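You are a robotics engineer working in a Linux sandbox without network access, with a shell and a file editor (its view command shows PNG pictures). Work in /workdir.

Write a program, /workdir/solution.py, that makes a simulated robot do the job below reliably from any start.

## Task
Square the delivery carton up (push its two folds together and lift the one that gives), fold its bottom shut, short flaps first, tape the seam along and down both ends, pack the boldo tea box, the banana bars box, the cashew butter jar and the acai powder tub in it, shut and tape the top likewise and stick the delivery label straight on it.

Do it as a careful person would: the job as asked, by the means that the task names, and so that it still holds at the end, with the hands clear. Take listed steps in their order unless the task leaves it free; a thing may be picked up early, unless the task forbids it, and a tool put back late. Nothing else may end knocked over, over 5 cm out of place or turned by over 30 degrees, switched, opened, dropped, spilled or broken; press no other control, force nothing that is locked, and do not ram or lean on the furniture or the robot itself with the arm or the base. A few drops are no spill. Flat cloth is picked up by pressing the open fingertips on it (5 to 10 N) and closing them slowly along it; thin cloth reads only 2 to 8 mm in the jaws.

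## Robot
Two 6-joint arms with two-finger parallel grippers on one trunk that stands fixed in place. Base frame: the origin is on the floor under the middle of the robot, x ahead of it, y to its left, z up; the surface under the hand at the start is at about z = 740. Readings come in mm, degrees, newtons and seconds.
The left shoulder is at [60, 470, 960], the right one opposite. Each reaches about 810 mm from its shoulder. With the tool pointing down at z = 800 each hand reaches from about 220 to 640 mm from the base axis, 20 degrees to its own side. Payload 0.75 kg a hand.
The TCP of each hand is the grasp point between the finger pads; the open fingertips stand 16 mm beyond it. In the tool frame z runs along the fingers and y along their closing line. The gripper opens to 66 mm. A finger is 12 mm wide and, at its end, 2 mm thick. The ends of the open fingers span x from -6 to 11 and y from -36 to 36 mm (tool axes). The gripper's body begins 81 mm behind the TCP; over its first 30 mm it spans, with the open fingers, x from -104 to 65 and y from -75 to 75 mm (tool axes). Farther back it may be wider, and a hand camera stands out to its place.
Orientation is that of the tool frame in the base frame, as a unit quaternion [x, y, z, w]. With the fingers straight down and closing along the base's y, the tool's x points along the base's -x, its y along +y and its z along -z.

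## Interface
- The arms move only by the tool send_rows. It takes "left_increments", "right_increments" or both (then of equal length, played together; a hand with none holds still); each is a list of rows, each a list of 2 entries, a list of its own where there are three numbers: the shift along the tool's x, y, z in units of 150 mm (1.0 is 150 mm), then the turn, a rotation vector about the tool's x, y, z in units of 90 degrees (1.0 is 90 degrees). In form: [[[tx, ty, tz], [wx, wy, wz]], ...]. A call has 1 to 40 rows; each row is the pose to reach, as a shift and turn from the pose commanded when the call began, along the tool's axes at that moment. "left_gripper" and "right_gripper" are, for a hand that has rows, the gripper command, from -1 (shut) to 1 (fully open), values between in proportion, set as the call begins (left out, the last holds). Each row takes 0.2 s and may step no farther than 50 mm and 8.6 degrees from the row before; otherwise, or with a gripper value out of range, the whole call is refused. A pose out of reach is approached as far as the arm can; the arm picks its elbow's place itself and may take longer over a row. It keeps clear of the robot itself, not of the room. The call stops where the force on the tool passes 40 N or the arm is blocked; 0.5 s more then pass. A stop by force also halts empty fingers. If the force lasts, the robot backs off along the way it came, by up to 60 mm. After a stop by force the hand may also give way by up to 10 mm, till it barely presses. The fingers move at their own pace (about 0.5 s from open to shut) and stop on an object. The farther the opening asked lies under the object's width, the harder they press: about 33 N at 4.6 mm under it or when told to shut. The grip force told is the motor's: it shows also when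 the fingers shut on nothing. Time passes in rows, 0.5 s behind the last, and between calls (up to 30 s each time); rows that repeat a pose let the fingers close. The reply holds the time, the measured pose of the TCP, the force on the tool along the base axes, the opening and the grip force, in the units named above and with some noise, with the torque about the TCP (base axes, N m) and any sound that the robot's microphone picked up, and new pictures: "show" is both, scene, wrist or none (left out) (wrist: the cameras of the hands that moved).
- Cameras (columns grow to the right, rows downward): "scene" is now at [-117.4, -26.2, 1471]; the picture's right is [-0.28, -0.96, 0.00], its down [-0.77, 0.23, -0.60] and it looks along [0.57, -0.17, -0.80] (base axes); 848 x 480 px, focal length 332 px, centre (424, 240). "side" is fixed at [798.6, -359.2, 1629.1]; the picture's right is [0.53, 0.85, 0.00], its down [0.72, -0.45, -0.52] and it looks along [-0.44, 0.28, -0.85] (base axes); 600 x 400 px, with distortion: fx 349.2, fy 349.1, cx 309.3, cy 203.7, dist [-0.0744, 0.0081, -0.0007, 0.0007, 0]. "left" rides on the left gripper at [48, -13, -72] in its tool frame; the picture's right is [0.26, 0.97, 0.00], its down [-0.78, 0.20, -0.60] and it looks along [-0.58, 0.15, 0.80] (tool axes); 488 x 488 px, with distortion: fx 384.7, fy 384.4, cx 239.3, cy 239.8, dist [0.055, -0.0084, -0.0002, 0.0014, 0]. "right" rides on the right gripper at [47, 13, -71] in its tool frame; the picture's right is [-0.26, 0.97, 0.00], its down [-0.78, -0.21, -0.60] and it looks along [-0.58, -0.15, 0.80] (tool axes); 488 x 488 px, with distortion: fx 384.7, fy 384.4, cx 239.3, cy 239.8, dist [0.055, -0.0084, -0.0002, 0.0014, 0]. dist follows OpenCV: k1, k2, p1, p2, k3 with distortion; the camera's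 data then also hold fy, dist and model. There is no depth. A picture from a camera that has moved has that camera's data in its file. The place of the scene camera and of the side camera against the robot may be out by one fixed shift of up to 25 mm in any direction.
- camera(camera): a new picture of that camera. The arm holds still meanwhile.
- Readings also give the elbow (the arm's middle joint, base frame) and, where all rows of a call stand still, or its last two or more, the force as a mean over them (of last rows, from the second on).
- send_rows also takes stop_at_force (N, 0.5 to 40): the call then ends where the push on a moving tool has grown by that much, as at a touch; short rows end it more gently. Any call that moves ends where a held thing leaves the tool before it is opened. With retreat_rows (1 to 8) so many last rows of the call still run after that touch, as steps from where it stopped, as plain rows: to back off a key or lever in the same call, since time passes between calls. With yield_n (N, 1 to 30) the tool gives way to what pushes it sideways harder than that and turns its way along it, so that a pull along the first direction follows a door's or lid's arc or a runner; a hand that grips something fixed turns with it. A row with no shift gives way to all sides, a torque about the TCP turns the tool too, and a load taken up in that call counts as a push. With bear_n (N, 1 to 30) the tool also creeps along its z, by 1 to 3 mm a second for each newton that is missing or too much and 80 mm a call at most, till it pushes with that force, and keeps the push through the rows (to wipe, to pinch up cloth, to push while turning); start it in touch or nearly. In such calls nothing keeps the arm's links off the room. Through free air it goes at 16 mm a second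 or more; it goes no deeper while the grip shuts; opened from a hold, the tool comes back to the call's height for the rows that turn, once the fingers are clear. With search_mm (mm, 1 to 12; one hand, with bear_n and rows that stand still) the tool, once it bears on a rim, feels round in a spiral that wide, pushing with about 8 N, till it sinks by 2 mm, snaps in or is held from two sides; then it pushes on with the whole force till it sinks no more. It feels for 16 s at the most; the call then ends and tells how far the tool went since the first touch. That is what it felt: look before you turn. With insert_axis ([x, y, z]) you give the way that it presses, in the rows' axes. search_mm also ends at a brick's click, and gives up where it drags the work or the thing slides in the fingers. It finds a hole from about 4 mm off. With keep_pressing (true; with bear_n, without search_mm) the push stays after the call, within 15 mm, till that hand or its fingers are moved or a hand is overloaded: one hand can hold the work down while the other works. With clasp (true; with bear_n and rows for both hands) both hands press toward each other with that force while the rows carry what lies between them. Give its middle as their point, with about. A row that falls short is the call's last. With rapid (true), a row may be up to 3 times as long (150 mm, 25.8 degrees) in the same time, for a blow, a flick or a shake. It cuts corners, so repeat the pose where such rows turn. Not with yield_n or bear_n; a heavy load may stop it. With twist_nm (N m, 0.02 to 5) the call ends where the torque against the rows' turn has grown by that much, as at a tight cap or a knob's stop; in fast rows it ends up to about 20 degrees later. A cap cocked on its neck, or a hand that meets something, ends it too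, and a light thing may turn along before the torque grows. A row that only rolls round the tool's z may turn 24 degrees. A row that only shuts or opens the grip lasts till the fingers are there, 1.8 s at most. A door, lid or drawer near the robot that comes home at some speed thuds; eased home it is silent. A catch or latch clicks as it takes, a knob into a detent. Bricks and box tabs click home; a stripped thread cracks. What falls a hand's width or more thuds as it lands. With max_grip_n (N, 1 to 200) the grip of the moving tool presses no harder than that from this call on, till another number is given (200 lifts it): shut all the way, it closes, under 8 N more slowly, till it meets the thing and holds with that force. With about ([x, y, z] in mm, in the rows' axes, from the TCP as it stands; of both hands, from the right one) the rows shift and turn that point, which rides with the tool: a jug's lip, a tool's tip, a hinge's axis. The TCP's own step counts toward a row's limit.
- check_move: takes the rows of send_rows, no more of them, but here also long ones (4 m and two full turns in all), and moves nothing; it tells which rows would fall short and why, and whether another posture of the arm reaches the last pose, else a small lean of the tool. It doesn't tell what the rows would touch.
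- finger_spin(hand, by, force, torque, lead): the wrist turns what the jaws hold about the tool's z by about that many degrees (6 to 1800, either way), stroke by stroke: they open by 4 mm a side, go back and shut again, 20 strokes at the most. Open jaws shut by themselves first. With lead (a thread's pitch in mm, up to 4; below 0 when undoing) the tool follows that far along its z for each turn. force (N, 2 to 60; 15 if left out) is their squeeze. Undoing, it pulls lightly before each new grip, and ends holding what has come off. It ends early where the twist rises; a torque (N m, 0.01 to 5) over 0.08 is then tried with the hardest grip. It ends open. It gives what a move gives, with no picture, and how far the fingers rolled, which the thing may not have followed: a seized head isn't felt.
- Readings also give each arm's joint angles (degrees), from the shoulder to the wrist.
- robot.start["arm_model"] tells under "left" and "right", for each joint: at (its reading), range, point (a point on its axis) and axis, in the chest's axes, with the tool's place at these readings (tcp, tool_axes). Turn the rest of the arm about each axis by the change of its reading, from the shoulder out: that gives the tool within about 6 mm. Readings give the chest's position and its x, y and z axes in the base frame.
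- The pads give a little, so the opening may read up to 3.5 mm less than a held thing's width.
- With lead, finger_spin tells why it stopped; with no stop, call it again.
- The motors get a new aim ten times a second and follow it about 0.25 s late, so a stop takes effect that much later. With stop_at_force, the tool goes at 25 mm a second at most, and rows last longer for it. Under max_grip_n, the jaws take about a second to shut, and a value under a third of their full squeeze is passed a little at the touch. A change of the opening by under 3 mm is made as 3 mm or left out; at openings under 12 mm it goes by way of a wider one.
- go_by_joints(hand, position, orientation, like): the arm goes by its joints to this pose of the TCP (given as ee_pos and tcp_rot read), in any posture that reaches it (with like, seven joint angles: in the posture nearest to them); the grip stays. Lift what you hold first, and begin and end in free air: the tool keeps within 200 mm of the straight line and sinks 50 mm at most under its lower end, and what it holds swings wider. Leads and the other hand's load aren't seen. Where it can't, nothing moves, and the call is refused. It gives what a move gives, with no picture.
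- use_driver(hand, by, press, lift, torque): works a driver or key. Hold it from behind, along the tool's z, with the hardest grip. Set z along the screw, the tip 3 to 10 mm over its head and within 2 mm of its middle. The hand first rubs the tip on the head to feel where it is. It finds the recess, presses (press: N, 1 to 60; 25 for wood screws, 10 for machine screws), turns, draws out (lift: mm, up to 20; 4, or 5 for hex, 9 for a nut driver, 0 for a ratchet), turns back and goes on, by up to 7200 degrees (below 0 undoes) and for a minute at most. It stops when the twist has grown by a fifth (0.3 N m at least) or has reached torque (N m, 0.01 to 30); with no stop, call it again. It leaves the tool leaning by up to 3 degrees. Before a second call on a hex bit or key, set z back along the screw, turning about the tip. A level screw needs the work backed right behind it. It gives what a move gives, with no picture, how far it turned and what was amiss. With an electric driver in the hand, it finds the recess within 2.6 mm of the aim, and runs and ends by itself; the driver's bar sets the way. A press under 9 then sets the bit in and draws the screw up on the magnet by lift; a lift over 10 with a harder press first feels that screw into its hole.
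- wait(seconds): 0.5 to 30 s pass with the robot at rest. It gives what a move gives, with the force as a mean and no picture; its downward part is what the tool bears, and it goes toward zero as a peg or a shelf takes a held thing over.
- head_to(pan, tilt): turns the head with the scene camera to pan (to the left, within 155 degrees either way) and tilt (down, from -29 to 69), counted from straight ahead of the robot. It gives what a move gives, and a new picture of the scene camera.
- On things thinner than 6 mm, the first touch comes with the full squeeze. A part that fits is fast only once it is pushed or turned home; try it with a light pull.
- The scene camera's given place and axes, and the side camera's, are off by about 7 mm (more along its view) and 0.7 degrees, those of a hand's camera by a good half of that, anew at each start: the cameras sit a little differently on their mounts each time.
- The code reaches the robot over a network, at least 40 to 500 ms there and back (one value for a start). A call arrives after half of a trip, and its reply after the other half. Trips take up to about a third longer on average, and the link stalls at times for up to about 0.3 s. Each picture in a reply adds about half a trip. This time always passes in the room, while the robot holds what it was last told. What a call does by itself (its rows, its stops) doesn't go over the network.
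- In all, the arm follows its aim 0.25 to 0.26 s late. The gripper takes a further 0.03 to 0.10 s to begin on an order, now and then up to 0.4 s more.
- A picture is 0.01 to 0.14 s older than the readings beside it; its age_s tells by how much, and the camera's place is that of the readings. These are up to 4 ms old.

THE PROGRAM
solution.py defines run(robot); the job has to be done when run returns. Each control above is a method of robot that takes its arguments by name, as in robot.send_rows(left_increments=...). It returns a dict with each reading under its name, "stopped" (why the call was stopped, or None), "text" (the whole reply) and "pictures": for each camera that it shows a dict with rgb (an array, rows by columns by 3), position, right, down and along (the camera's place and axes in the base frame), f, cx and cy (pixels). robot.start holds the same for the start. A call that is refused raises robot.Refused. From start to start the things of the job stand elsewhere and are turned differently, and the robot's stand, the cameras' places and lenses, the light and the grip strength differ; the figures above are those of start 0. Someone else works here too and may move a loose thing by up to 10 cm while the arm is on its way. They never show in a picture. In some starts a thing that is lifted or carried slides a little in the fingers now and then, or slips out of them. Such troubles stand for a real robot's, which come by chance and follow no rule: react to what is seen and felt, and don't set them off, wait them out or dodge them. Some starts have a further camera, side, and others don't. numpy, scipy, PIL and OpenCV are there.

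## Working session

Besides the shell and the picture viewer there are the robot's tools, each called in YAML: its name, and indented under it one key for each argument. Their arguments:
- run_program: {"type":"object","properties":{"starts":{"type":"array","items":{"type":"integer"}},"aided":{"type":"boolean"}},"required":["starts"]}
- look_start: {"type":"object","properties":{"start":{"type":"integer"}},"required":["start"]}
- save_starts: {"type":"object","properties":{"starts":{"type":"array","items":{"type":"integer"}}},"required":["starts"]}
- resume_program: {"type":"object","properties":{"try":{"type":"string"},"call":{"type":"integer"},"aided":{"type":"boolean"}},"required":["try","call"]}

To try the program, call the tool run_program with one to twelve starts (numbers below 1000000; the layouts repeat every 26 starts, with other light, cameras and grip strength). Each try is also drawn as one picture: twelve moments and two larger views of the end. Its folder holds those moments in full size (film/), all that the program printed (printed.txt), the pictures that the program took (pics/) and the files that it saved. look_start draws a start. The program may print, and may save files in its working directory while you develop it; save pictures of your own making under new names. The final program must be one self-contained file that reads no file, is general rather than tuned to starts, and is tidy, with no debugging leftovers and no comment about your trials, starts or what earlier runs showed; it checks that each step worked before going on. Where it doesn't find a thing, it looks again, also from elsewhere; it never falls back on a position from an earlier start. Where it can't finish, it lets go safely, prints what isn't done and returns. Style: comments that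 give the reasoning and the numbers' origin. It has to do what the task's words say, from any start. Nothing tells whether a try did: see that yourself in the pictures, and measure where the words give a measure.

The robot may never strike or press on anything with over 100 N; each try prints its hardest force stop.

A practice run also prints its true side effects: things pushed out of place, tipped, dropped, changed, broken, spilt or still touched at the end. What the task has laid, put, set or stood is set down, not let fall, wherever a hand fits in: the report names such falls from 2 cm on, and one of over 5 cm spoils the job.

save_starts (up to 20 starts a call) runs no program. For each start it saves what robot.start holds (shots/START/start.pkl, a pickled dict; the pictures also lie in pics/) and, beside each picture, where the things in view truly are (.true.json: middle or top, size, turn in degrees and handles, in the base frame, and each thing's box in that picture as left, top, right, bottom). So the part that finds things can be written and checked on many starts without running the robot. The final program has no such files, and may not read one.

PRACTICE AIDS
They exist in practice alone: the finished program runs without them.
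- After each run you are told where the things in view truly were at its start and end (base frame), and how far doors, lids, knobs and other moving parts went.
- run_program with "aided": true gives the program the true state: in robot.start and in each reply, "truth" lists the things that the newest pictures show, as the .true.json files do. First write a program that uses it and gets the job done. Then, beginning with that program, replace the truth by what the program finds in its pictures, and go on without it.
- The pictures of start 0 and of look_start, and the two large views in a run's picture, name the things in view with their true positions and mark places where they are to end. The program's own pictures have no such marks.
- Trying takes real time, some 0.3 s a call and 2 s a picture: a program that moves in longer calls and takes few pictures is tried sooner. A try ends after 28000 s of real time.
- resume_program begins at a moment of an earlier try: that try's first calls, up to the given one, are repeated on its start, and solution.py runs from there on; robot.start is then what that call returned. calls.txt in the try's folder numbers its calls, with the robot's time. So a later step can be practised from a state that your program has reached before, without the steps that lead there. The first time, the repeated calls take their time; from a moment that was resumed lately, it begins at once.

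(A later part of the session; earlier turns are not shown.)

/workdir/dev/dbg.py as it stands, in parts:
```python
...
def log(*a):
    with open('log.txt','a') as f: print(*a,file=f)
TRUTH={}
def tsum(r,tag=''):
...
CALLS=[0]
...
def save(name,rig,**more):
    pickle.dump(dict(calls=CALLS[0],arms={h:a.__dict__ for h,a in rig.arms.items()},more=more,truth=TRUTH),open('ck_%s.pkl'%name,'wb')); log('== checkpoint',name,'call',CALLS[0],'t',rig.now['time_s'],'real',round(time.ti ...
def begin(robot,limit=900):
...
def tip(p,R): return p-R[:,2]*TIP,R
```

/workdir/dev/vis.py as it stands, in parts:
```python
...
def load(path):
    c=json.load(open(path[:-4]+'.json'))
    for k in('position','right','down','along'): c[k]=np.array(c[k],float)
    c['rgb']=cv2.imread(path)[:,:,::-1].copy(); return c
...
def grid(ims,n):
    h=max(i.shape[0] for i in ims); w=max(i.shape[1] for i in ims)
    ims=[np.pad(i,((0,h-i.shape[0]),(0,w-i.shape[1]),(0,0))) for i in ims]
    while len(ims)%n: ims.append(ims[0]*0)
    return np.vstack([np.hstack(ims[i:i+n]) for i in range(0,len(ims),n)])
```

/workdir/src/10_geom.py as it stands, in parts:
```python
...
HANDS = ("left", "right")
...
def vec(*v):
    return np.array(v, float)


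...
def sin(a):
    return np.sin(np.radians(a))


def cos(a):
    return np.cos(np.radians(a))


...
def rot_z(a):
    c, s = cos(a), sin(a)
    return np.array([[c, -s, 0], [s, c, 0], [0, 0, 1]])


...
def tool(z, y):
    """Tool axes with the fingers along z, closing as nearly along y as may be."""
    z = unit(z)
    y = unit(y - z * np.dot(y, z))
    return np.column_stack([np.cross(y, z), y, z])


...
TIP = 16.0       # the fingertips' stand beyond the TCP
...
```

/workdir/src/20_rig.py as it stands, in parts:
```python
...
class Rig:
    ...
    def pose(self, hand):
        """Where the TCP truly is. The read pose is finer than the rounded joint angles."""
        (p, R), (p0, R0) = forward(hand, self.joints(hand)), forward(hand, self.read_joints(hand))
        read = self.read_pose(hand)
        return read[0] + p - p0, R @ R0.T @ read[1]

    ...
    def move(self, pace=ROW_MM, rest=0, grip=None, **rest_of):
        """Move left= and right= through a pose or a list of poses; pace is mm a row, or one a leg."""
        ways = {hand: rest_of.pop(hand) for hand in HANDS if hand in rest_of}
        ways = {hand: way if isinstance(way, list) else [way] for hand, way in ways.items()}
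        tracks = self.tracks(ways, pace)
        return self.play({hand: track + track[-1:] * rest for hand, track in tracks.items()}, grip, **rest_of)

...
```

```bash
cd /workdir; cat src/10_geom.py src/20_rig.py; cat dev/dbg.py dev/tail.py mk.sh pr.sh sh.py; cat dev/e4.py
```

```text
import itertools

import cv2
import numpy as np
from scipy.optimize import least_squares
from scipy.spatial.transform import Rotation

# Millimetres and degrees throughout; a pose is (position, matrix of axes).
X, Y, Z = np.eye(3)
TABLE = 740.0
HANDS = ("left", "right")


class Trouble(Exception):
    """A step cannot be done, or its check shows that it did not work."""


def vec(*v):
    return np.array(v, float)


def norm(v):
    return float(np.linalg.norm(v))


def unit(v):
    return np.asarray(v, float) / norm(v)


def sin(a):
    return np.sin(np.radians(a))


def cos(a):
    return np.cos(np.radians(a))


def atan2(y, x):
    return np.degrees(np.arctan2(y, x))


def acos(c):
    return np.degrees(np.arccos(np.clip(c, -1, 1)))


def wrap(a, period=360):
    return (a + period / 2) % period - period / 2


def rot_x(a):
    c, s = cos(a), sin(a)
    return np.array([[1, 0, 0], [0, c, -s], [0, s, c]])


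def rot_y(a):
    c, s = cos(a), sin(a)
    return np.array([[c, 0, s], [0, 1, 0], [-s, 0, c]])


def rot_z(a):
    c, s = cos(a), sin(a)
    return np.array([[c, -s, 0], [s, c, 0], [0, 0, 1]])


def turn(v):
    """The matrix of a rotation vector."""
    return cv2.Rodrigues(np.radians(np.asarray(v, float)))[0]


def turn_of(R):
    """The rotation vector of a matrix."""
    return Rotation.from_matrix(R).as_rotvec(degrees=True)


def tool(z, y):
    """Tool axes with the fingers along z, closing as nearly along y as may be."""
    z = unit(z)
    y = unit(y - z * np.dot(y, z))
    return np.column_stack([np.cross(y, z), y, z])


def between(a, b, t):
    return a[0] + (b[0] - a[0]) * t, a[1] @ turn(turn_of(a[1].T @ b[1]) * t)


# ---------------------------------------------------------------- kinematics
# Link lengths and ranges as robot.start["arm_model"] gives them, without the
# fixed third joint. The left arm counts three of its joints the other way.
SHOULDER = {"left": vec(60, 470, 960), "right": vec(60, -470, 960)}
SENSE = {"left": vec(-1, 1, 1, -1, 1, -1), "right": np.ones(6)}
ELBOW, FOREARM, HAND = vec(60, 0, 300), 300.0, 199.7
LOWEST = vec(-175, -104, 2, -175, -105, -175) + 3
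HIGHEST = vec(175, 70, 178, 175, 126, 175) - 3
STRETCH = 598.0  # shoulder to wrist at most; the straight arm measures 606
TIP = 16.0       # the fingertips' stand beyond the TCP


def chain(hand, q):
    """The TCP's pose, and each joint's axis with a point on it."""
    q = q * SENSE[hand]
    waist = rot_z(q[0])
    upper = waist @ rot_y(q[1])
    fore = upper @ rot_y(q[2] - 90)
    rolled = fore @ rot_x(q[3])
    bent = rolled @ rot_y(q[4])
    shoulder = SHOULDER[hand]
    elbow = shoulder + upper @ ELBOW
    wrist = elbow + fore[:, 0] * FOREARM
    axes = np.array([Z, waist[:, 1], waist[:, 1], fore[:, 0], rolled[:, 1], bent[:, 0]])
    pose = wrist + bent[:, 0] * HAND, bent @ rot_x(q[5]) @ rot_y(90)
    return pose, axes * SENSE[hand][:, None], np.array([shoulder, shoulder, elbow, wrist, wrist, wrist])


def forward(hand, q):
    return chain(hand, q)[0]


def postures(hand, pose):
    """The two sets of joint angles for a pose (wrist bent either way), limits aside."""
    p, R = pose
    d = p - R[:, 2] * HAND - SHOULDER[hand]
    far, upper = norm(d), norm(ELBOW)
    if not 100 < far < STRETCH:
        return []
    crank = atan2(ELBOW[0], ELBOW[2])
    waist = atan2(d[1], d[0])
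    lift = atan2(np.hypot(d[0], d[1]), d[2]) - crank \
        - acos((upper ** 2 + far ** 2 - FOREARM ** 2) / (2 * upper * far))
    elbow = 180 + crank - acos((upper ** 2 + FOREARM ** 2 - far ** 2) / (2 * upper * FOREARM))
    M = (rot_z(waist) @ rot_y(lift + elbow - 90)).T @ R @ rot_y(-90)
    return [vec(waist, lift, elbow, atan2(s * M[1, 0], -s * M[2, 0]), s * acos(M[0, 0]),
                atan2(s * M[0, 1], s * M[0, 2])) * SENSE[hand] for s in (1, -1)]


def in_range(q):
    return bool(np.all(q >= LOWEST) and np.all(q <= HIGHEST))


def follow(hand, pose, q):
    """The joint angles for a pose that lie next to q, or None where there are none."""
    near = [q + wrap(other - q) for other in postures(hand, pose)]
    best = min(near, key=lambda other: np.abs(other - q).sum(), default=None)
    return best if best is not None and in_range(best) else None


def weight_torques(hand, q, load):
    """Gravity's torque on each joint (N m), with rough link masses and a load (kg) at the TCP."""
    (p, R), axes, points = chain(hand, q)
    torques = np.zeros(6)
    for mass, at, joints in ((0.85, points[2], 2), (0.6, points[3], 3),
                             (0.7, p - 100 * R[:, 2], 6), (load, p, 6)):
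        arms = np.cross(at - points[:joints], -Z)
        torques[:joints] += mass * 9.81e-3 * (arms * axes[:joints]).sum(1)
    return torques


# -------------------------------------------------------------------- motion
# How the soft joints miss their aim, fitted to aimed and read joint angles:
# degrees per N m of weight, and the lag by friction, which grows with the
# weight at the shoulder.
SAG = vec(0, 0.16, 0.08, 0.65, 0.27, 0)
LAG = vec(0.14, 0.14, 0.42, 0.25, 0.28, 0.2)
LAG_PER_NM = vec(0, 0.095, 0, 0, 0, 0)
GIVE = vec(0.45, 0.13, 0.13, 0.4, 0.6, 0)  # degrees per N m, from pressing on a table
ROW_MM, ROW_DEG, ROW_JOINT = 45.0, 7.6, 14.0  # a row's limits, less room for that correction
WIDE = 66.0


class Arm:
    """One arm's aim, and the command that brings the soft joints there."""

    def __init__(self, hand):
        self.hand = hand
        self.zero = np.zeros(6)  # true joint angles less their readings
        self.way = np.zeros(6)   # which way each joint last moved
        self.trim = np.zeros(6)  # what settling has added to the aim
        self.load = 0.0          # kg in the hand
        self.push = np.zeros(3)  # N that the tool is to press with
        self.q = None            # the joint angles aimed at
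        self.sent = None         # the pose that the robot holds as commanded

    @property
    def aim(self):
        return forward(self.hand, self.q)

    def command(self, q):
        self.way = np.clip(self.way + (q - self.q) / 0.2, -1, 1)
        self.trim = self.trim * np.exp(-np.abs(q - self.q).max() / 60)  # it holds for one posture only
        self.q = q
        torques = weight_torques(self.hand, q, self.load)
        lag = (LAG + LAG_PER_NM * np.abs(torques)) * self.way
        (p, _), axes, points = chain(self.hand, q)
        press = GIVE * (np.cross(p - points, self.push) * axes).sum(1) / 1000
        return q + self.trim - self.zero - SAG * torques + lag + press


class Rig:
    """The robot, moved by true poses in the base frame."""

    def __init__(self, robot):
        self.robot = robot
        self.now = robot.start
        self.arms = {hand: Arm(hand) for hand in HANDS}
        self.heard = []

    def call(self, name, **arguments):
        reply = getattr(self.robot, name)(**arguments)
        if "time_s" in reply:
            self.now = reply
        return reply

    def read_joints(self, hand):
        return np.delete(vec(*self.now[hand + "_joint angles"]), 2)

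    def read_pose(self, hand):
        return vec(*self.now[hand + "_ee_pos"]), Rotation.from_quat(self.now[hand + "_tcp_rot"]).as_matrix()

    def joints(self, hand):
        return self.read_joints(hand) + self.arms[hand].zero

    def pose(self, hand):
        """Where the TCP truly is. The read pose is finer than the rounded joint angles."""
        (p, R), (p0, R0) = forward(hand, self.joints(hand)), forward(hand, self.read_joints(hand))
        read = self.read_pose(hand)
        return read[0] + p - p0, R @ R0.T @ read[1]

    def miss(self, hand):
        return self.pose(hand)[0] - self.arms[hand].aim[0]

    def opening(self, hand):
        return self.now[hand + "_opening"]

    def swing(self, hand, q):
        """Go to a posture by the robot's own joint move, which also crosses a straight wrist."""
        arm = self.arms[hand]
        if arm.q is None:
            arm.q = self.joints(hand)
        before = arm.q, arm.way, arm.trim
        arm.trim, arm.push = np.zeros(6), np.zeros(3)
        command = arm.command(q)
        p, R = forward(hand, command)
        try:
            reply = self.call("go_by_joints", hand=hand, position=p.tolist(),
                              orientation=Rotation.from_matrix(R).as_quat().tolist(),
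                              like=np.insert(command, 2, 0).tolist())
        except self.robot.Refused as why:
            arm.q, arm.way, arm.trim = before
            raise Trouble(f"the {hand} arm refuses a joint move: {why}")
        arm.sent = p, R
        if reply["stopped"]:
            self.lose_track([hand], reply["stopped"])

    def lose_track(self, hands, why):
        for hand in hands:
            arm = self.arms[hand]
            arm.q, arm.sent, arm.trim = self.joints(hand), self.read_pose(hand), np.zeros(6)
        raise Trouble(f"a move was stopped: {why}")

    def play(self, tracks, grip=None, push=None, **options):
        """Send tracks of joint angles, a row each. By hand: grip, openings in mm; push, forces in N."""
        for hand in tracks:
            self.arms[hand].push = (push or {}).get(hand, np.zeros(3))
        rows = {hand: [self.arms[hand].sent] for hand in tracks}
        for step in zip(*tracks.values()):
            legs = [(rows[hand][-1], forward(hand, self.arms[hand].command(q))) for hand, q in zip(tracks, step)]
            # Where friction changes its sign the command jumps, and the row may have to be split.
            parts = 1 + int(max(max(norm(b[0] - a[0]) / 49.5, norm(turn_of(a[1].T @ b[1])) / 8.4) for a, b in legs))
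            for hand, (a, b) in zip(tracks, legs):
                rows[hand] += [between(a, b, (k + 1) / parts) for k in range(parts)]
        length = len(next(iter(rows.values()))) - 1
        for first in range(0, length, 40):
            arguments = dict(options)
            if first + 40 < length:
                arguments.pop("show", None)
            for hand in tracks:
                arm = self.arms[hand]
                (p0, R0), *poses = rows[hand][first:first + 41]
                arguments[hand + "_increments"] = [
                    [(R0.T @ (p - p0) / 150).tolist(), (turn_of(R0.T @ R) / 90).tolist()] for p, R in poses]
                arm.sent = poses[-1]
                if grip and hand in grip and not first:
                    arguments[hand + "_gripper"] = float(2 * grip[hand] / WIDE - 1)
            reply = self.call("send_rows", **arguments)
            if reply["stopped"]:
                self.lose_track(tracks, reply["stopped"])
        return reply

    def tracks(self, ways, pace=ROW_MM, start=None):
        """Joint angles along straight lines through each hand's poses, the hands in step."""
        q = {hand: (start or {}).get(hand, self.arms[hand].q) for hand in ways}
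        tracks = {hand: [] for hand in ways}
        for leg in range(len(next(iter(ways.values())))):
            ends = {hand: (forward(hand, q[hand]), ways[hand][leg]) for hand in ways}
            mm = pace[leg] if np.ndim(pace) else pace
            rows = max(max(norm(b[0] - a[0]) / mm, norm(turn_of(a[1].T @ b[1])) / ROW_DEG)
                       for a, b in ends.values())
            step = 1 / max(1, np.ceil(rows - 1e-6))
            done = 0.0
            while done < 1 - 1e-6:
                # Near a straight wrist the forearm spins fast, so the row is cut down.
                for share in (1, 0.5, 0.25, 0.12):
                    t = min(1.0, done + step * share)
                    new = {hand: follow(hand, between(*ends[hand], t), q[hand]) for hand in ways}
                    if all(new[hand] is not None and np.abs(new[hand] - q[hand]).max() < ROW_JOINT
                           for hand in ways):
                        break
                else:
                    raise Trouble("out of reach: " + ", ".join(
                        f"{hand} {ends[hand][1][0].round()} from {q[hand].round()}" for hand in ways))
                q, done = new, t
                for hand in ways:
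                    tracks[hand].append(q[hand])
        return tracks

    def move(self, pace=ROW_MM, rest=0, grip=None, **rest_of):
        """Move left= and right= through a pose or a list of poses; pace is mm a row, or one a leg."""
        ways = {hand: rest_of.pop(hand) for hand in HANDS if hand in rest_of}
        ways = {hand: way if isinstance(way, list) else [way] for hand, way in ways.items()}
        tracks = self.tracks(ways, pace)
        return self.play({hand: track + track[-1:] * rest for hand, track in tracks.items()}, grip, **rest_of)

    def go(self, hand, way, opening=None, push=None, **options):
        return self.move(grip=None if opening is None else {hand: opening},
                         push=None if push is None else {hand: push}, **{hand: way}, **options)

    def grip(self, rows=3, force=200, **openings):
        """Set openings. The rows give a late gripper time: 0.5 s to begin and 0.5 s to shut."""
        return self.play({hand: [self.arms[hand].q] * rows for hand in openings}, openings, max_grip_n=force)

    def glide(self, goals, grip=None, **options):
        """Move to postures along straight lines in joint space."""
        goals = dict(goals)
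        for hand, q in list(goals.items()):
            if q[4] * self.arms[hand].q[4] < 0:
                self.swing(hand, q)
        rows = 1
        for hand, q in goals.items():
            q0 = self.arms[hand].q
            poses = [forward(hand, q0 + (q - q0) * t) for t in np.linspace(0, 1, 11)]
            rows = max(rows, np.abs(q - q0).max() / ROW_JOINT, *(
                10 * max(norm(b[0] - a[0]) / ROW_MM, norm(turn_of(a[1].T @ b[1])) / ROW_DEG)
                for a, b in zip(poses, poses[1:])))
        # A half step first: the first row also carries the change of the friction's sign.
        rows = int(np.ceil(rows + 0.5))
        shares = (np.arange(rows) + 0.5) / (rows - 0.5)
        return self.play({hand: [self.arms[hand].q + (q - self.arms[hand].q) * t for t in shares]
                          for hand, q in goals.items()}, grip, **options)

    def settle(self, *hands, within=1.5):
        """Correct what the joints still miss their aim by. Only for a hand in free air."""
        for _ in range(2):
            off = [hand for hand in hands if norm(self.miss(hand)) > within]
            if not off:
                return
            for hand in off:
                arm = self.arms[hand]
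                error = np.clip(arm.q - self.joints(hand), -1.5, 1.5)
                error[np.abs(error) < 0.12] = 0
                arm.trim = arm.trim + error
                arm.way = np.where(error != 0, np.sign(error), arm.way)
            self.play({hand: [self.arms[hand].q] for hand in off})




# ================= development only
import os,pickle,signal,sys,threading,time,base64,zlib,traceback
np.set_printoptions(precision=1, suppress=True, linewidth=170)
def watchdog(seconds):
    def bite():
        threading.Event().wait(seconds); log('WATCHDOG'); os._exit(3)
    threading.Thread(target=bite,daemon=True).start(); signal.alarm(int(seconds)+30)
T0=time.time()
def log(*a):
    with open('log.txt','a') as f: print(*a,file=f)
TRUTH={}
def tsum(r,tag=''):
    T={t['name'].replace('delivery carton','C').strip():t for t in r.get('truth') or []}
    s='  TRUE '+str(tag)+' '
    if 'C inside' in T: s+='in%s y%s '%(T['C inside']['top'],T['C inside']['yaw'])
    if 'C' in T: s+='C%s y%s tilt%s '%(T['C']['centre'],T['C']['yaw'],T['C']['tilt'])
    for w in('left','right'):
        if 'C %s wall'%w in T: s+='W=%d '%(T['C %s wall'%w]['now']); break
    for e in('bottom','top'):
        s+=e[0].upper()+':'+','.join(w[0]+(str(int(T['C %s %s flap'%(w,e)]['now'])) if 'C %s %s flap'%(w,e) in T else '?') for w in('left','right','front','back'))+' '
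    log(s.replace('.0','')); return T
CALLS=[0]
_call=Rig.call
def call(self,name,**a):
    r=_call(self,name,**a); CALLS[0]+=1
    odd=[l for l in r['text'].split('\n') if not l.startswith(('left_','right_','time_s','chest','head pan','taken','left joints allow','right joints allow'))]
    if odd or r['stopped']: log('  !',CALLS[0],name,odd,r['stopped'])
    for t in r.get('truth') or []: TRUTH[t['name']]=t
    return r
Rig.call=call
def rep(rig,*hands,tag=''):
    for h in hands:
        p,R=rig.pose(h)
        log(' ',tag,h[0].upper(),'#%d t%.0f'%(CALLS[0],rig.now['time_s']),'p',p,'miss',rig.miss(h),turn_of(R@rig.arms[h].aim[1].T),'F',vec(*rig.now[h+'_ft_force']).round(),'q',rig.joints(h).round().astype(int),'o',rig.opening(h))
def save(name,rig,**more):
    pickle.dump(dict(calls=CALLS[0],arms={h:a.__dict__ for h,a in rig.arms.items()},more=more,truth=TRUTH),open('ck_%s.pkl'%name,'wb')); log('== checkpoint',name,'call',CALLS[0],'t',rig.now['time_s'],'real',round(time.time()-T0))
def begin(robot,limit=900):
    watchdog(limit); rig=Rig(robot); more={}
    for t in robot.start.get('truth') or []: TRUTH[t['name']]=t
    if 'RESUME' in globals():
        d=pickle.loads(zlib.decompress(base64.b64decode(RESUME))); CALLS[0]=d['calls']; more=d['more']; TRUTH.update(d['truth'])
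        for h in HANDS: rig.arms[h].__dict__.update(d['arms'][h])
    else:
        rig.arms['left'].zero=vec(0.45,0.07,0.29,-1.91,0.44,-0.3); rig.arms['right'].zero=vec(-0.29,0.12,0,1.63,0.19,-0.5)
        for h in HANDS: rig.swing(h,rig.joints(h)+vec(0,-2,-2,0,4,0))
    return rig,more
def best(hand,pose,near):
    Q=[q for q in postures(hand,pose) if in_range(q)]
    if not Q: raise Trouble('no posture %s %s %s'%(hand,pose[0],postures(hand,pose)))
    return min(Q,key=lambda q:np.abs(q-near).sum())
def to(rig,grip=None,**poses):
    o={k:poses.pop(k) for k in list(poses) if k not in HANDS}
    return rig.glide({h:best(h,p,rig.arms[h].q) for h,p in poses.items()},grip,**o)
def tip(p,R): return p-R[:,2]*TIP,R

_run=run
def run(robot):
    try: _run(robot)
    except Exception: log(''.join(traceback.format_exc().splitlines(True)[-1:]+[l for l in traceback.format_exc().splitlines(True) if "File" in l][-5:]))
    log('END calls',CALLS[0],'real',round(time.time()-T0))
#!/bin/sh
# mk.sh experiment.py [checkpoint.pkl]
cd /workdir; cat src/*.py dev/dbg.py $1 dev/tail.py > solution.py
if [ -n "$2" ]; then python3 -c "
import base64,zlib,pickletools,re
b=open('$2','rb').read(); open('solution.py','a').write('\nRESUME=%r\n'%base64.b64encode(zlib.compress(b)))"; grep "checkpoint $(basename $2 .pkl | cut -c4-) " $(dirname $2)/log.txt; fi
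python3 -m py_compile solution.py
#!/bin/sh
cat $(ls -d /workdir/runs/* | sort -V | tail -1)/log.txt
#!/usr/bin/env python3
"""sh.py pattern [cols] [scale] [crop x0,y0,x1,y1] : montage of the last run's pictures -> v/a.png"""
import sys,glob,os,cv2,numpy as np
sys.path.insert(0,'/workdir/dev'); from vis import grid
run=os.environ.get('RUN') or sorted(glob.glob('/workdir/runs/*'),key=lambda d:int(os.path.basename(d).split('_')[0]))[-1]
fs=[]
for p in sys.argv[1].split(','): fs+=sorted(glob.glob(f'{run}/pics/{p}.png'))
n=int(sys.argv[2]) if len(sys.argv)>2 else 4; k=float(sys.argv[3]) if len(sys.argv)>3 else 1
ims=[]
for f in fs:
    a=cv2.imread(f)
    if len(sys.argv)>4 and ('scene' in f or 'side' in f): x0,y0,x1,y1=map(int,sys.argv[4].split(',')); a=a[y0:y1,x0:x1]
    if 'left' in f or 'right' in f: a=a[::-1,::-1]
    a=cv2.resize(a,None,fx=k,fy=k,interpolation=cv2.INTER_CUBIC if k>1 else cv2.INTER_AREA)
    cv2.putText(a,os.path.basename(f)[:-4],(4,14),0,.5,(255,0,255),1); ims.append(a)
cv2.imwrite('/workdir/v/a.png',grid(ims,min(n,len(ims)))); print(run,len(ims))
def run(robot):
    rig,_=begin(robot)
    CALLS[0]+=9
    D=tool(-Z,Y)
    rig.go('right',tip(vec(380,-265,752),D),pace=15,push=-8*Z); rep(rig,'right')
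    rig.go('right',tip(vec(380,-125,752),rot_z(2)@D),pace=15,push=-8*Z); rep(rig,'right')
    rig.go('right',tip(vec(380,-125,850),D),show='scene'); tsum(rig.now); log(TRUTH['delivery carton left wall'],TRUTH['delivery carton back wall'])
    save('drag',rig)
    w=TRUTH['delivery carton left wall']; a=vec(*w['pivot']); b=vec(*TRUTH['delivery carton back wall']['pivot']); e=unit((b-a)*[1,1,0]); C=a-e*40; C[2]=740
    RL=tool(e*sin(42)-Z*cos(42),Y); RR=tool(-e*sin(42)-Z*cos(42),Y)
    L=lambda s,z:tip(C+e*s+Z*z,RL); Rr=lambda s,z:tip(C+e*s+Z*z,RR)
    to(rig,left=L(-125,100),right=Rr(275,100),grip=dict(left=0,right=0))
    for z in(10,2,-2):
        rig.move(left=L(-125,z),right=Rr(275,z),pace=20); rep(rig,*HANDS,tag=z)
    rig.move(left=L(-112,1),right=Rr(262,1),pace=5,show='both'); rep(rig,*HANDS); tsum(rig.now)
    save('touch',rig,C=C,e=e)
    rig.move(left=L(-107,1),right=Rr(257,1),pace=3,show='both'); rep(rig,*HANDS); tsum(rig.now)
    for a in(5,10,20,35,50,70,90):
        r=143; rig.move(left=L(-107,1),right=Rr(110+r*cos(a),1+r*sin(a)),pace=8,show='scene'); rep(rig,*HANDS); tsum(rig.now,a)
    save('sq90',rig,C=C,e=e)
    rig.move(left=L(-125,10),right=Rr(220,160),pace=10,show='scene'); tsum(rig.now)
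    rig.call('wait',seconds=10); tsum(rig.call('camera',camera='side'))
```

View /workdir/start0/pics/000_scene.png

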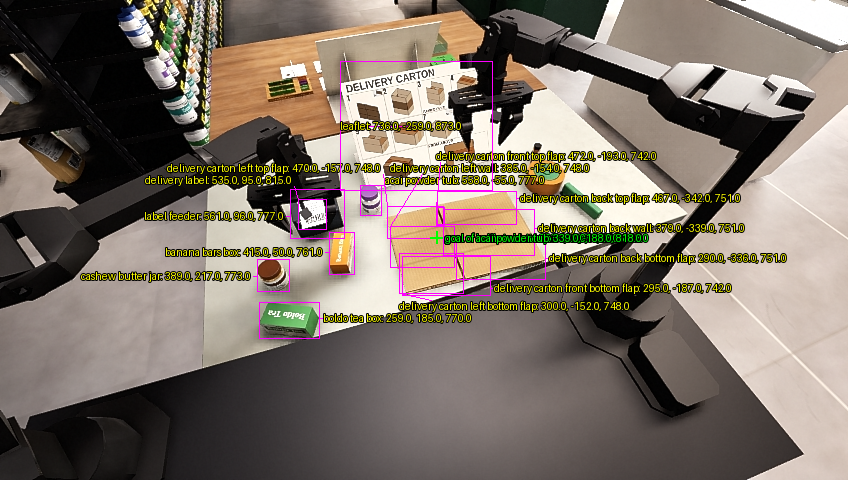

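```bash
cd /workdir; cat runs/012_start0/log.txt; ls runs/012_start0 runs/012_start0/pics; python3 -c "
import json
for t in json.load(open('shots/0/pics/000_scene.true.json')) if isinstance(json.load(open('shots/0/pics/000_scene.true.json')),list) else json.load(open('shots/0/pics/000_scene.true.json')).items(): print(t)
" 2>&1 | cut -c1-420; ls shots/0/pics
```

```text
   R #12 t18 p [ 379.1 -266.8  767.8] miss [-0.9 -1.8 -0.2] [-0.4  0.4 -0.4] F [-0. -1. 13.] q [ 33  27 114   0  40  33] o 65.5
   R #13 t21 p [ 386.3 -143.1  768.3] miss [  6.3 -18.1   0.3] [-1.4  0.9 -0.7] F [-14. -21.  19.] q [45 39 90  0 53 44] o 63.8
  TRUE  in[344, -69, 818] y-92 W=2 B:l0,r?,f0,b0 T:l0,r?,f0,b0 
{'name': 'delivery carton left wall', 'centre': [390.0, -35.0, 748.0], 'moves': 'turns', 'axis': [-1.0, 0.03, 0.0], 'pivot': [388.0, -110.0, 749.0], 'now': 2.0, 'shut_open': [90.0, 0.0]} {'name': 'delivery carton back wall', 'centre': [385.0, -220.0, 751.0], 'moves': 'turns', 'axis': [-1.0, 0.03, 0.0], 'pivot': [382.0, -330.0, 749.0], 'now': 178.0, 'shut_open': [90.0, 0.0]}
== checkpoint drag call 14 t 22.6 real 38
  10 L #16 t27 p [391.5  65.7 762.4] miss [-1.3  0.   0.5] [-0.1  0.   0.1] F [-5.  6.  5.] q [ 39  42 100  75  34 -24] o 0.0
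  10 R #16 t27 p [ 380.9 -356.7  763.3] miss [-0.4 -1.1  1.4] [ 0.1  0.1 -0.2] F [-5. -0.  5.] q [ -4  30 127  65  47 -61] o 0.0
  2 L #17 t28 p [391.4  65.5 754.7] miss [-1.4 -0.1  0.8] [-0.2  0.2  0. ] F [-5.  5.  5.] q [ 39  43 100  76  33 -26] o 0.0
  2 R #17 t28 p [ 380.8 -356.9  754.4] miss [-0.5 -1.3  0.5] [ 0.1  0.  -0.2] F [-6.  1.  6.] q [ -4  32 127  67  47 -63] o 0.0
  -2 L #18 t28 p [391.4  63.6 753.1] miss [-1.3 -2.1  3.2] [-0.3 -0.2 -0.2] F [-12.   9.  12.] q [ 39  43  99  77  33 -26] o 0.0
  -2 R #18 t28 p [ 380.7 -356.9  751.9] miss [-0.6 -1.3  2. ] [ 0.1 -0.1 -0.3] F [-8. -1. 10.] q [ -4  33 127  67  47 -63] o 0.0
   L #19 t30 p [392.9  56.7 754.5] miss [0.4 4.1 1.6] [0.2 1.2 2.1] F [-20.  17.  16.] q [ 40  43  98  75  32 -21] o 0.0
   R #19 t30 p [ 382.4 -342.8  754.2] miss [ 0.8 -0.2  1.3] [-0.  -0.1 -0.5] F [ 3. -1. -7.] q [ -1  32 127  69  46 -62] o 0.0
  TRUE  in[344, -69, 818] y-92 C[389, -70, 742] y-92 tilt0 W=2 B:l0,r?,f0,b0 T:l0,r?,f0,b0 
== checkpoint touch call 19 t 29.6 real 53
   L #20 t31 p [395.1  52.9 755.8] miss [2.8 5.3 2.9] [0.2 1.6 2.8] F [-23.  20.  16.] q [ 40  44  97  74  32 -19] o 0.0
   R #20 t31 p [ 382.6 -338.8  753.9] miss [ 0.8 -1.2  1. ] [-0.   0.  -0.7] F [ 2. -2. -6.] q [  0  32 127  70  45 -62] o 0.0
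  TRUE  in[345, -69, 818] y-92 C[390, -71, 742] y-92 tilt0 W=2 B:l0,r?,f0,b0 T:l0,r?,f0,b0 
   L #21 t32 p [395.2  52.9 755.8] miss [2.9 5.3 2.9] [0.2 1.6 2.8] F [-22.  20.  17.] q [ 40  44  97  74  32 -19] o 0.0
   R #21 t32 p [ 383.4 -338.5  763.9] miss [ 1.4 -5.4 -1.4] [-0.3  0.2 -0.9] F [ 6. -3. -9.] q [  0  30 127  68  46 -59] o 0.0
  TRUE 5 in[345, -67, 822] y-92 C[390, -71, 745] y-92 tilt2 W=2 B:l0,r?,f0,b0 T:l0,r?,f0,b0 
   L #22 t33 p [395.1  53.1 755.7] miss [2.8 5.4 2.8] [0.3 1.6 2.8] F [-22.  20.  18.] q [ 40  44  97  74  32 -19] o 0.0
   R #22 t33 p [ 383.1 -337.8  777.3] miss [ 1.1 -6.4 -0.5] [-0.3  0.1 -0.9] F [  7.  -4. -10.] q [  0  28 128  66  47 -56] o 0.0
  TRUE 10 in[345, -64, 825] y-92 C[390, -71, 749] y-92 tilt4 W=2 B:l0,r?,f0,b0 T:l0,r?,f0,b0 
   L #23 t35 p [395.2  53.1 755.6] miss [2.9 5.4 2.7] [0.3 1.6 2.8] F [-22.  19.  17.] q [ 40  44  97  74  32 -19] o 0.0
   R #23 t35 p [ 383.7 -335.4  800.8] miss [  1.5 -10.4  -1. ] [-0.3  0.2 -1.3] F [ 6. -6. -8.] q [  0  23 128  63  48 -51] o 0.0
  TRUE 20 in[346, -59, 832] y-92 C[390, -70, 756] y-92 tilt7 W=2 B:l0,r?,f0,b0 T:l0,r?,f0,b0 
   L #24 t36 p [395.4  53.2 755.5] miss [3.1 5.5 2.6] [0.3 1.6 2.8] F [-22.  20.  17.] q [ 40  44  97  74  32 -19] o 0.0
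   R #24 t36 p [ 386.  -329.7  832.4] miss [  3.4 -21.9  -2.5] [-0.7  0.3 -2.1] F [ -7. -14.  -4.] q [  2  18 128  60  50 -43] o 0.0
  TRUE 35 in[346, -52, 840] y-92 C[391, -69, 765] y-92 tilt12 W=2 B:l0,r?,f0,b0 T:l0,r?,f0,b0 
   L #25 t38 p [408.4  61.7 754.4] miss [16.1 14.1  1.5] [0.3 0.5 3.2] F [-10.  15.  12.] q [ 39  44  96  74  32 -20] o 0.0
   R #25 t38 p [ 390.8 -314.3  858.6] miss [  7.5 -31.7  -3.9] [-1.2 -0.  -3. ] F [-10. -22.  -0.] q [  5  13 126  57  50 -35] o 0.0
  TRUE 50 in[350, -36, 847] y-91 C[394, -59, 773] y-91 tilt16 W=2 B:l0,r?,f0,b0 T:l0,r?,f0,b0 
  ! 26 send_rows ['stops so far: 1', 'stopped in row 7 (right hand): the arm was blocked (hand on something outside); the commanded pose is now the measured one'] stopped in row 7 (right hand): the arm was blocked (hand on something outside); the commanded pose is now the measured one
<run_path>.Trouble: a move was stopped: stopped in row 7 (right hand): the arm was blocked (hand on something outside); the commanded pose is now the measured one
  File "solution.py", line 445, in run
  File "solution.py", line 438, in run
  File "solution.py", line 320, in move
  File "solution.py", line 285, in play
  File "solution.py", line 257, in lose_track

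END calls 26 real 94
runs/012_start0:
calls.txt
ck_drag.pkl
ck_touch.pkl
film
film.png
log.txt
pics
printed.txt
solution.py

runs/012_start0/pics:
018_scene.json
018_scene.png
024_left.json
024_left.png
024_right.json
024_right.png
024_scene.json
024_scene.png
025_left.json
025_left.png
025_right.json
025_right.png
025_scene.json
025_scene.png
026_scene.json
026_scene.png
027_scene.json
027_scene.png
028_scene.json
028_scene.png
029_scene.json
029_scene.png
030_scene.json
030_scene.png
031_scene.json
031_scene.png
('time_s', 0.0)
('things', [{'name': 'boldo tea box', 'centre': [259.0, 185.0, 770.0], 'size': [100.0, 50.0, 60.0], 'yaw': 67.0, 'tilt': 0, 'foot_top_z': [740.0, 800.0], 'box': [259, 302, 319, 338]}, {'name': 'delivery carton inside', 'top': [339.0, -188.0, 818.0], 'size': [208.0, 138.0], 'yaw': -92.0}, {'name': 'banana bars box', 'centre': [415.0, 50.0, 761.0], 'size': [100.0, 45.0, 42.0], 'yaw': -15.0, 'tilt': 0, 'foot_top_z': [74
000_left.json
000_left.png
000_left.true.json
000_right.json
000_right.png
000_right.true.json
000_scene.json
000_scene.png
000_scene.true.json
000_side.json
000_side.png
000_side.true.json
```

```bash
cd /workdir; ./sh.py '025_left,025_right' 2 1.5; cat dev/vis.py
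```

```text
/workdir/runs/012_start0 2
import cv2,json,numpy as np
def load(path):
    c=json.load(open(path[:-4]+'.json'))
    for k in('position','right','down','along'): c[k]=np.array(c[k],float)
    c['rgb']=cv2.imread(path)[:,:,::-1].copy(); return c
def proj(c,P):
    d=np.asarray(P,float)-c['position']; z=d@c['along']; x=d@c['right']/z; y=d@c['down']/z
    if 'dist' in c:
        k1,k2,p1,p2,k3=c['dist']; r2=x*x+y*y; s=1+k1*r2+k2*r2*r2+k3*r2**3
        x,y=x*s+2*p1*x*y+p2*(r2+2*x*x),y*s+p1*(r2+2*y*y)+2*p2*x*y
    return np.stack([c['cx']+c['f']*x,c['cy']+c.get('fy',c['f'])*y],-1)
def top(c,z=740,x=(100,900),y=(-900,700),s=2.5):
    X,Y=np.meshgrid(np.arange(x[1],x[0],-s),np.arange(y[1],y[0],-s),indexing='ij')
    uv=proj(c,np.stack([X,Y,X*0+z],-1)).astype(np.float32)
    return cv2.remap(c['rgb'][:,:,::-1].copy(),uv[...,0],uv[...,1],cv2.INTER_CUBIC)
def grid(ims,n):
    h=max(i.shape[0] for i in ims); w=max(i.shape[1] for i in ims)
    ims=[np.pad(i,((0,h-i.shape[0]),(0,w-i.shape[1]),(0,0))) for i in ims]
    while len(ims)%n: ims.append(ims[0]*0)
    return np.vstack([np.hstack(ims[i:i+n]) for i in range(0,len(ims),n)])
```

View /workdir/v/a.png

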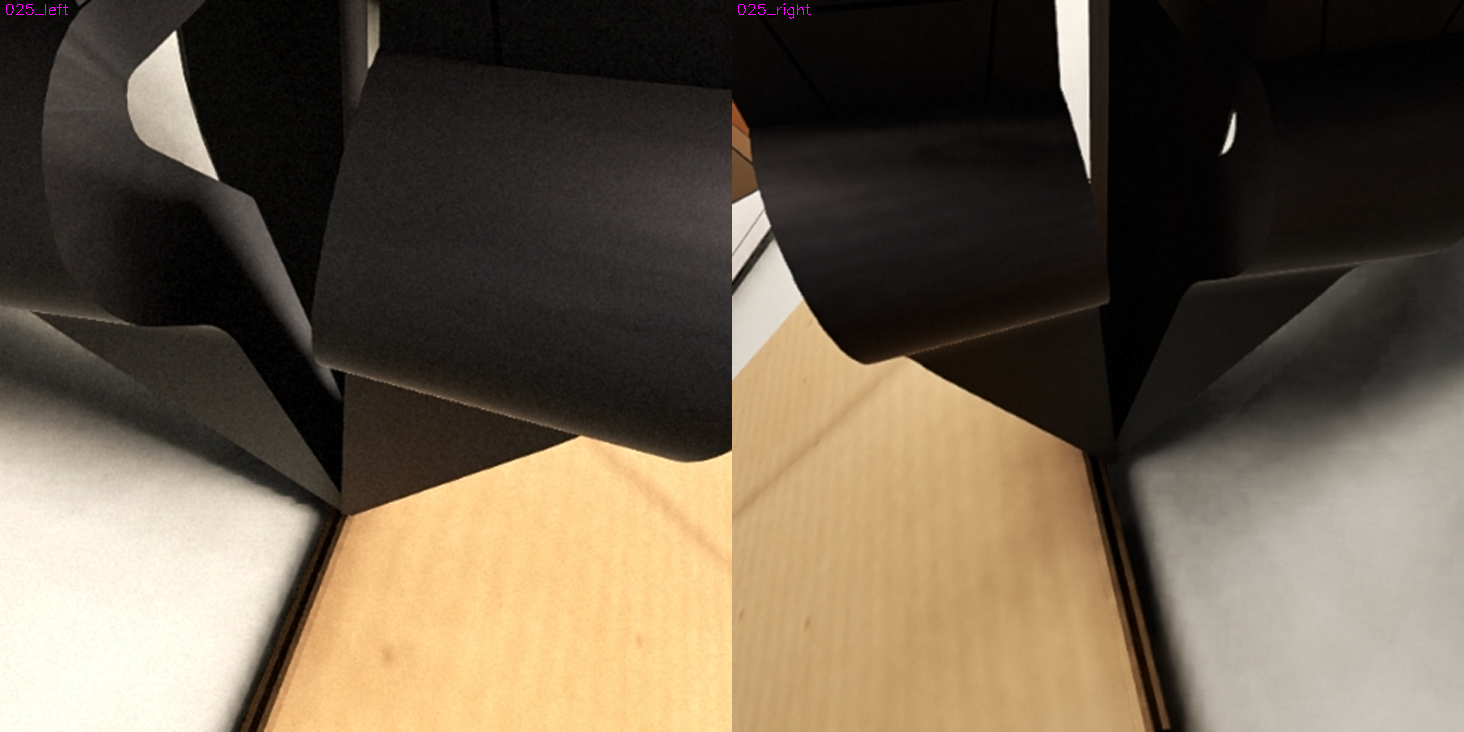

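```bash
cd /workdir; python3 -c "
import cv2,sys,numpy as np,json,glob
sys.path.insert(0,'dev'); from vis import *
ims=[]
for n,(x0,y0) in (('025_left',(130,310)),('025_right',(200,280))):
    a=cv2.imread(f'runs/012_start0/pics/{n}.png')[::-1,::-1][y0:y0+170,x0:x0+140]
    a=(255*(a/255.)**.55).astype(np.uint8)
    ims.append(cv2.resize(a,None,fx=4,fy=4,interpolation=cv2.INTER_CUBIC))
cv2.imwrite('v/a.png',grid(ims,2))
import collections
Z=collections.defaultdict(list)
for f in glob.glob('shots/*/pics/*.true.json'):
    for t in json.load(open(f))['things']:
        if 'carton' in t['name'] and 'centre' in t: Z[t['name']].append((t['centre'][2],t.get('pivot',[0,0,0])[2],t.get('now'),tuple(t.get('size',[]))))
for k,v in Z.items(): print(k,collections.Counter(v).most_common(3))
"
```

```text
delivery carton [((742.0, 0, None, (220.0, 101.0, 4.0)), 80)]
delivery carton back wall [((751.0, 749.0, 178.0, ()), 104)]
delivery carton back top flap [((751.0, 751.0, 0.0, ()), 92)]
delivery carton left wall [((748.0, 749.0, 2.0, ()), 104)]
delivery carton back bottom flap [((751.0, 751.0, 0.0, ()), 104)]
delivery carton front top flap [((742.0, 742.0, 0.0, ()), 100)]
delivery carton left top flap [((748.0, 748.0, 0.0, ()), 100)]
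delivery carton front bottom flap [((742.0, 742.0, 0.0, ()), 104)]
delivery carton left bottom flap [((748.0, 748.0, 0.0, ()), 104)]
delivery carton right bottom flap [((744.0, 744.0, -0.0, ()), 8)]
delivery carton right top flap [((744.0, 744.0, -0.0, ()), 16)]
delivery carton right wall [((744.0, 743.0, 2.0, ()), 8)]
```

View /workdir/v/a.png

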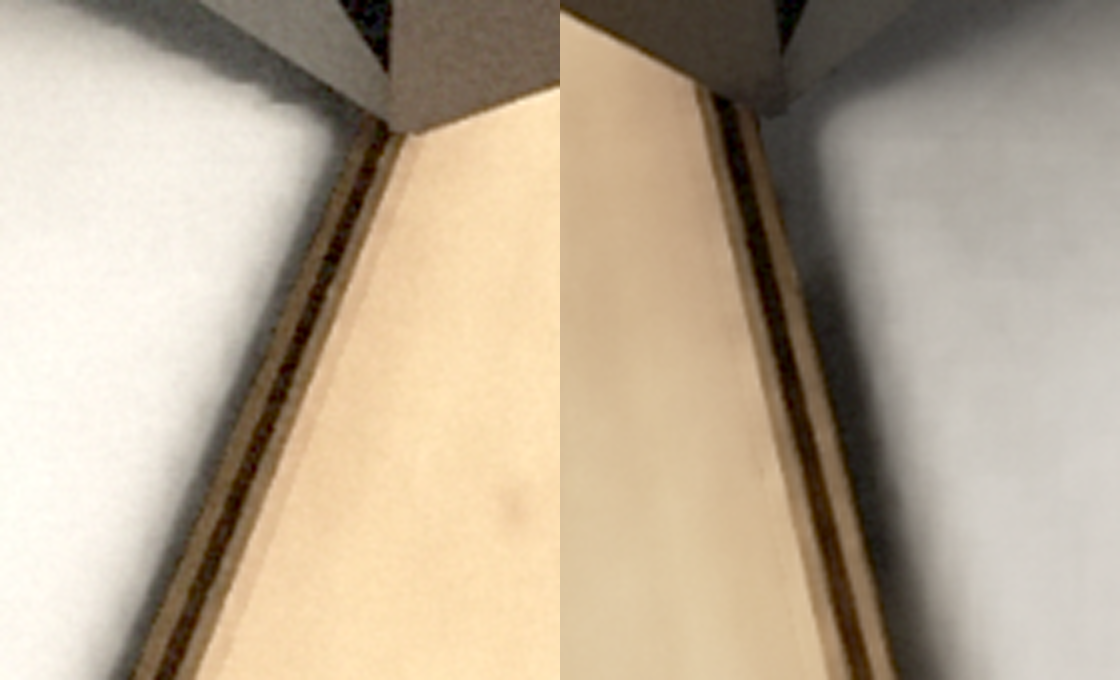

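```bash
cd /workdir; cat > dev/e5.py <<'E'
def run(robot):
    rig,m=begin(robot); C,e=m['C'],m['e']
    def lean(d,a,near):
        z=d*sin(a)-Z*cos(a); y=d*cos(a)+Z*sin(a); return tool(z,y if y@near>0 else -y)
    RL=lean(rot_z(25)@e,42,Y); RR=lean(-e,42,Y)
    L=lambda s,z:tip(C+e*s+Z*z,RL); Rr=lambda s,z:tip(C+e*s+Z*z,RR)
    def tips(tag):
        o=[]
        for h in HANDS:
            p,R=rig.pose(h); t=p+R[:,2]*TIP-C; o+=[h[0],vec(t@e,t@np.cross(Z,e),t[2]),vec(*rig.now[h+'_ft_force']).round()]
        log(tag,CALLS[0],*o)
    rig.move(left=L(-130,12),right=Rr(275,14),pace=10)
    rig.move(left=L(-120,1),right=Rr(268,7.5),pace=5); tips('near')
    rig.move(left=L(-112,1),right=Rr(262,7.5),pace=3,show='scene'); tips('touch'); tsum(rig.now)
    for F in(8,15,22,28):
        rig.move(left=L(-112,1),right=Rr(262,7.5),pace=3,push=dict(left=e*F,right=-e*F),show='scene'); tips(F); tsum(rig.now)
    for a in(6,10,20):
        r=150; rig.move(left=L(-112,1),right=Rr(112+r*cos(a),2.3+r*sin(a)),pace=5,push=dict(left=e*F,right=-e*F),show='scene'); tips(a); tsum(rig.now,a)
    if TRUTH['delivery carton left wall']['now']<10: return
    save('open20',rig,C=C,e=e)
    for a in(35,50,70,90):
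        F=6; u=-e*cos(a*.4)-Z*sin(a*.4)
        r=150; rig.move(left=L(-112,1),right=Rr(112+r*cos(a),2.3+r*sin(a)),pace=8,push=dict(left=e*F,right=u*F),show='scene'); tips(a); tsum(rig.now,a)
E
./mk.sh dev/e5.py runs/012_start0/ck_touch.pkl
```

```text
== checkpoint touch call 19 t 29.6 real 53
```

resume_program:
  try: "012_start0"
  call: 19
  aided: true

```text
start 0: the program ran to its end; ended at 50 s after 14 calls; force stops 0; side effects: ord carton right is still touched; ord carton back is still touched; ord carton left is still touched; picture: runs/013_start0/film.png
truly, at the start (base frame, mm): boldo tea box middle [259.0, 185.0, 770.0], turned 67.0 degrees; delivery carton inside top [339.0, -188.0, 818.0], turned -92.0 degrees; banana bars box middle [415.0, 50.0, 761.0], turned -15.0 degrees; cashew butter jar middle [389.0, 217.0, 773.0], turned 52.0 degrees; acai powder tub middle [558.0, -55.0, 777.0], turned 93.0 degrees; delivery label middle [535.0, 95.0, 815.0], turned -87.0 degrees; label feeder middle [561.0, 96.0, 777.0], turned -87.0 degrees; delivery carton back wall middle [379.0, -339.0, 751.0], turned to 178.0 degrees (shut 90.0, open 0.0); delivery carton back top flap middle [467.0, -342.0, 751.0], turned to 0.0 degrees (shut 90.0, open 0.0); delivery carton back bottom flap middle [290.0, -336.0, 751.0], turned to 0.0 degrees (shut 90.0, open 0.0); delivery carton left bottom flap middle [300.0, -152.0, 748.0], turned to 0.0 degrees (shut 90.0, open 0.0); delivery carton left wall middle [385.0, -154.0, 748.0], turned to 2.0 degrees (shut 90.0, open 0.0); delivery carton front top flap middle [472.0, -193.0, 742.0], turned to 0.0 degrees (shut 90.0, open 0.0); delivery carton front bottom flap middle [295.0, -187.0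, 742.0], turned to 0.0 degrees (shut 90.0, open 0.0); delivery carton left top flap middle [470.0, -157.0, 748.0], turned to 0.0 degrees (shut 90.0, open 0.0); leaflet middle [736.0, -259.0, 873.0], turned -87.0 degrees
truly, at the end (base frame, mm): delivery carton middle [390.0, -77.0, 743.0], turned -90.0 degrees; boldo tea box middle [259.0, 185.0, 770.0], turned 67.0 degrees; delivery carton inside top [346.0, -78.0, 820.0], turned -90.0 degrees; banana bars box middle [428.0, 300.0, 761.0], turned -14.0 degrees; cashew butter jar middle [389.0, 217.0, 773.0], turned 52.0 degrees; acai powder tub middle [558.0, -55.0, 777.0], turned 93.0 degrees; delivery label middle [535.0, 95.0, 815.0], turned -87.0 degrees; delivery carton left wall middle [390.0, 36.0, 821.0], turned to 91.2 degrees (shut 90.0, open 0.0); delivery carton right wall middle [390.0, -188.0, 819.0], turned to 91.2 degrees (shut 90.0, open 0.0); delivery carton left bottom flap middle [305.0, 36.0, 821.0], turned to 0.0 degrees (shut 90.0, open 0.0); delivery carton left top flap middle [475.0, 36.0, 821.0], turned to 0.0 degrees (shut 90.0, open 0.0); delivery carton right bottom flap middle [305.0, -188.0, 819.0], turned to -0.0 degrees (shut 90.0, open 0.0); delivery carton back wall middle [390.0, -75.0, 897.0], turned to 88.8 degrees (shut 90.0, open 0.0); delivery carton right top flap middle [475.0, -188.0, 818.0], turned to -0.0 degrees (shut 90.0, open 0.0); delivery carton back bottom flap middle [302.0, -75.0, 897.0], turned to 0.0 degrees (shut 90.0, open 0.0); delivery carton back top flap middle [479.0, -75.0, 896.0], turned to 0.0 degrees (shut 90.0, open 0.0)
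truly, parts that move: delivery carton back wall turns from 90 (shut) to 0 (open) degrees: 178 at the start, 88.8 to 178 on the way, 88.8 at the end; delivery carton back top flap turns from 90 (shut) to 0 (open) degrees: 0 at the start, 0 to 0 on the way, 0 at the end; delivery carton back bottom flap turns from 90 (shut) to 0 (open) degrees: 0 at the start, 0 to 0 on the way, 0 at the end; delivery carton left bottom flap turns from 90 (shut) to 0 (open) degrees: 0 at the start, 0 to 0 on the way, 0 at the end; delivery carton left wall turns from 90 (shut) to 0 (open) degrees: 2 at the start, 2 to 91.2 on the way, 91.2 at the end; delivery carton front top flap turns from 90 (shut) to 0 (open) degrees: 0 at the start, 0 to 0 on the way, 0 at the end; delivery carton front bottom flap turns from 90 (shut) to 0 (open) degrees: 0 at the start, 0 to 0 on the way, 0 at the end; delivery carton left top flap turns from 90 (shut) to 0 (open) degrees: 0 at the start, 0 to 0 on the way, 0 at the end
```

```bash
cd /workdir; ./pr.sh
```

```text
near 21 l [-119.8   -0.1    1.3] [-5.  5.  5.] r [268.1  -3.1   6.3] [-6. -1.  6.]
touch 22 l [-113.1    1.4    0.2] [-5.  7.  4.] r [261.6  -3.1   5.5] [-4. -2.  3.]
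  TRUE  in[344, -72, 818] y-91 C[388, -73, 742] y-91 tilt0 W=2 B:l0,r?,f0,b0 T:l0,r?,f0,b0 
8 23 l [-112.8    0.6    0.2] [-2. 10.  5.] r [261.4  -1.9   6.1] [-3. -5.  4.]
  TRUE  in[344, -72, 818] y-91 C[389, -73, 742] y-91 tilt0 W=2 B:l0,r?,f0,b0 T:l0,r?,f0,b0 
15 24 l [-112.5    0.9    0.7] [-3. 12.  4.] r [261.5  -2.4   6.1] [-2. -9.  3.]
  TRUE  in[344, -72, 818] y-92 C[389, -74, 742] y-92 tilt0 W=2 B:l0,r?,f0,b0 T:l0,r?,f0,b0 
22 25 l [-111.5    2.2    2.2] [ 0. 15.  4.] r [261.8  -2.7   6.7] [ -3. -14.   3.]
  TRUE  in[345, -73, 819] y-92 C[389, -74, 742] y-92 tilt0 W=2 B:l0,r?,f0,b0 T:l0,r?,f0,b0 
28 26 l [-111.5    1.3    1.9] [ 0. 20.  4.] r [261.5  -2.8   6.8] [ -3. -17.   1.]
  TRUE  in[344, -73, 818] y-92 C[389, -74, 742] y-92 tilt0 W=2 B:l0,r?,f0,b0 T:l0,r?,f0,b0 
6 27 l [-111.4    1.7    2.2] [ 0. 19.  3.] r [260.2  -2.8  20.5] [  5. -18.  -7.]
  TRUE 6 in[345, -73, 819] y-91 C[389, -74, 742] y-91 tilt0 W=7 B:l0,r0,f0,b0 T:l0,r?,f?,b0 
10 28 l [-110.9    0.7    2.1] [-0. 17.  2.] r [259.2  -1.9  31.2] [  5. -16.  -7.]
  TRUE 10 in[344, -73, 819] y-91 C[389, -74, 742] y-91 tilt0 W=11 B:l0,r0,f0,b0 T:l0,r?,f?,b0 
20 29 l [-111.     0.7    2.4] [ 0. 18.  2.] r [251.2  -2.   58.8] [  6. -16.  -2.]
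  TRUE 20 in[344, -74, 819] y-91 C[389, -75, 742] y-91 tilt0 W=22 B:l0,r0,f0,b0 T:l0,r?,f?,b0 
== checkpoint open20 call 29 t 42.4 real 73
35 30 l [-111.4    0.4    1.6] [0. 6. 2.] r [239.4  -0.6  88.4] [-1. -5. -6.]
  TRUE 35 in[344, -72, 821] y-91 C[389, -75, 745] y-91 tilt2 W=30 B:l0,r0,f0,b0 T:l0,r?,f?,b0 
50 31 l [-111.5    0.4    1.5] [1. 4. 1.] r [209.   -1.4 117.8] [-1. -4. -6.]
  TRUE 50 in[344, -75, 819] y-91 C[389, -76, 742] y-91 tilt0 W=50 B:l0,r0,f0,b0 T:l0,r?,f?,b0 
70 32 l [-111.3    0.1    1.4] [0. 4. 1.] r [163.9  -0.2 144.3] [-0. -4. -4.]
  TRUE 70 in[345, -76, 819] y-90 C[389, -76, 742] y-90 tilt0 W=71 B:l0,r0,f0,b0 T:l0,r?,f?,b0 
90 33 l [-111.3   -0.1    1.4] [0. 5. 0.] r [113.6   0.3 153.2] [-9. -8.  6.]
  TRUE 90 in[346, -78, 820] y-90 C[390, -77, 743] y-90 tilt1 W=91 B:l0,r0,f?,b0 T:l0,r0,f?,b0 
END calls 33 real 96
```

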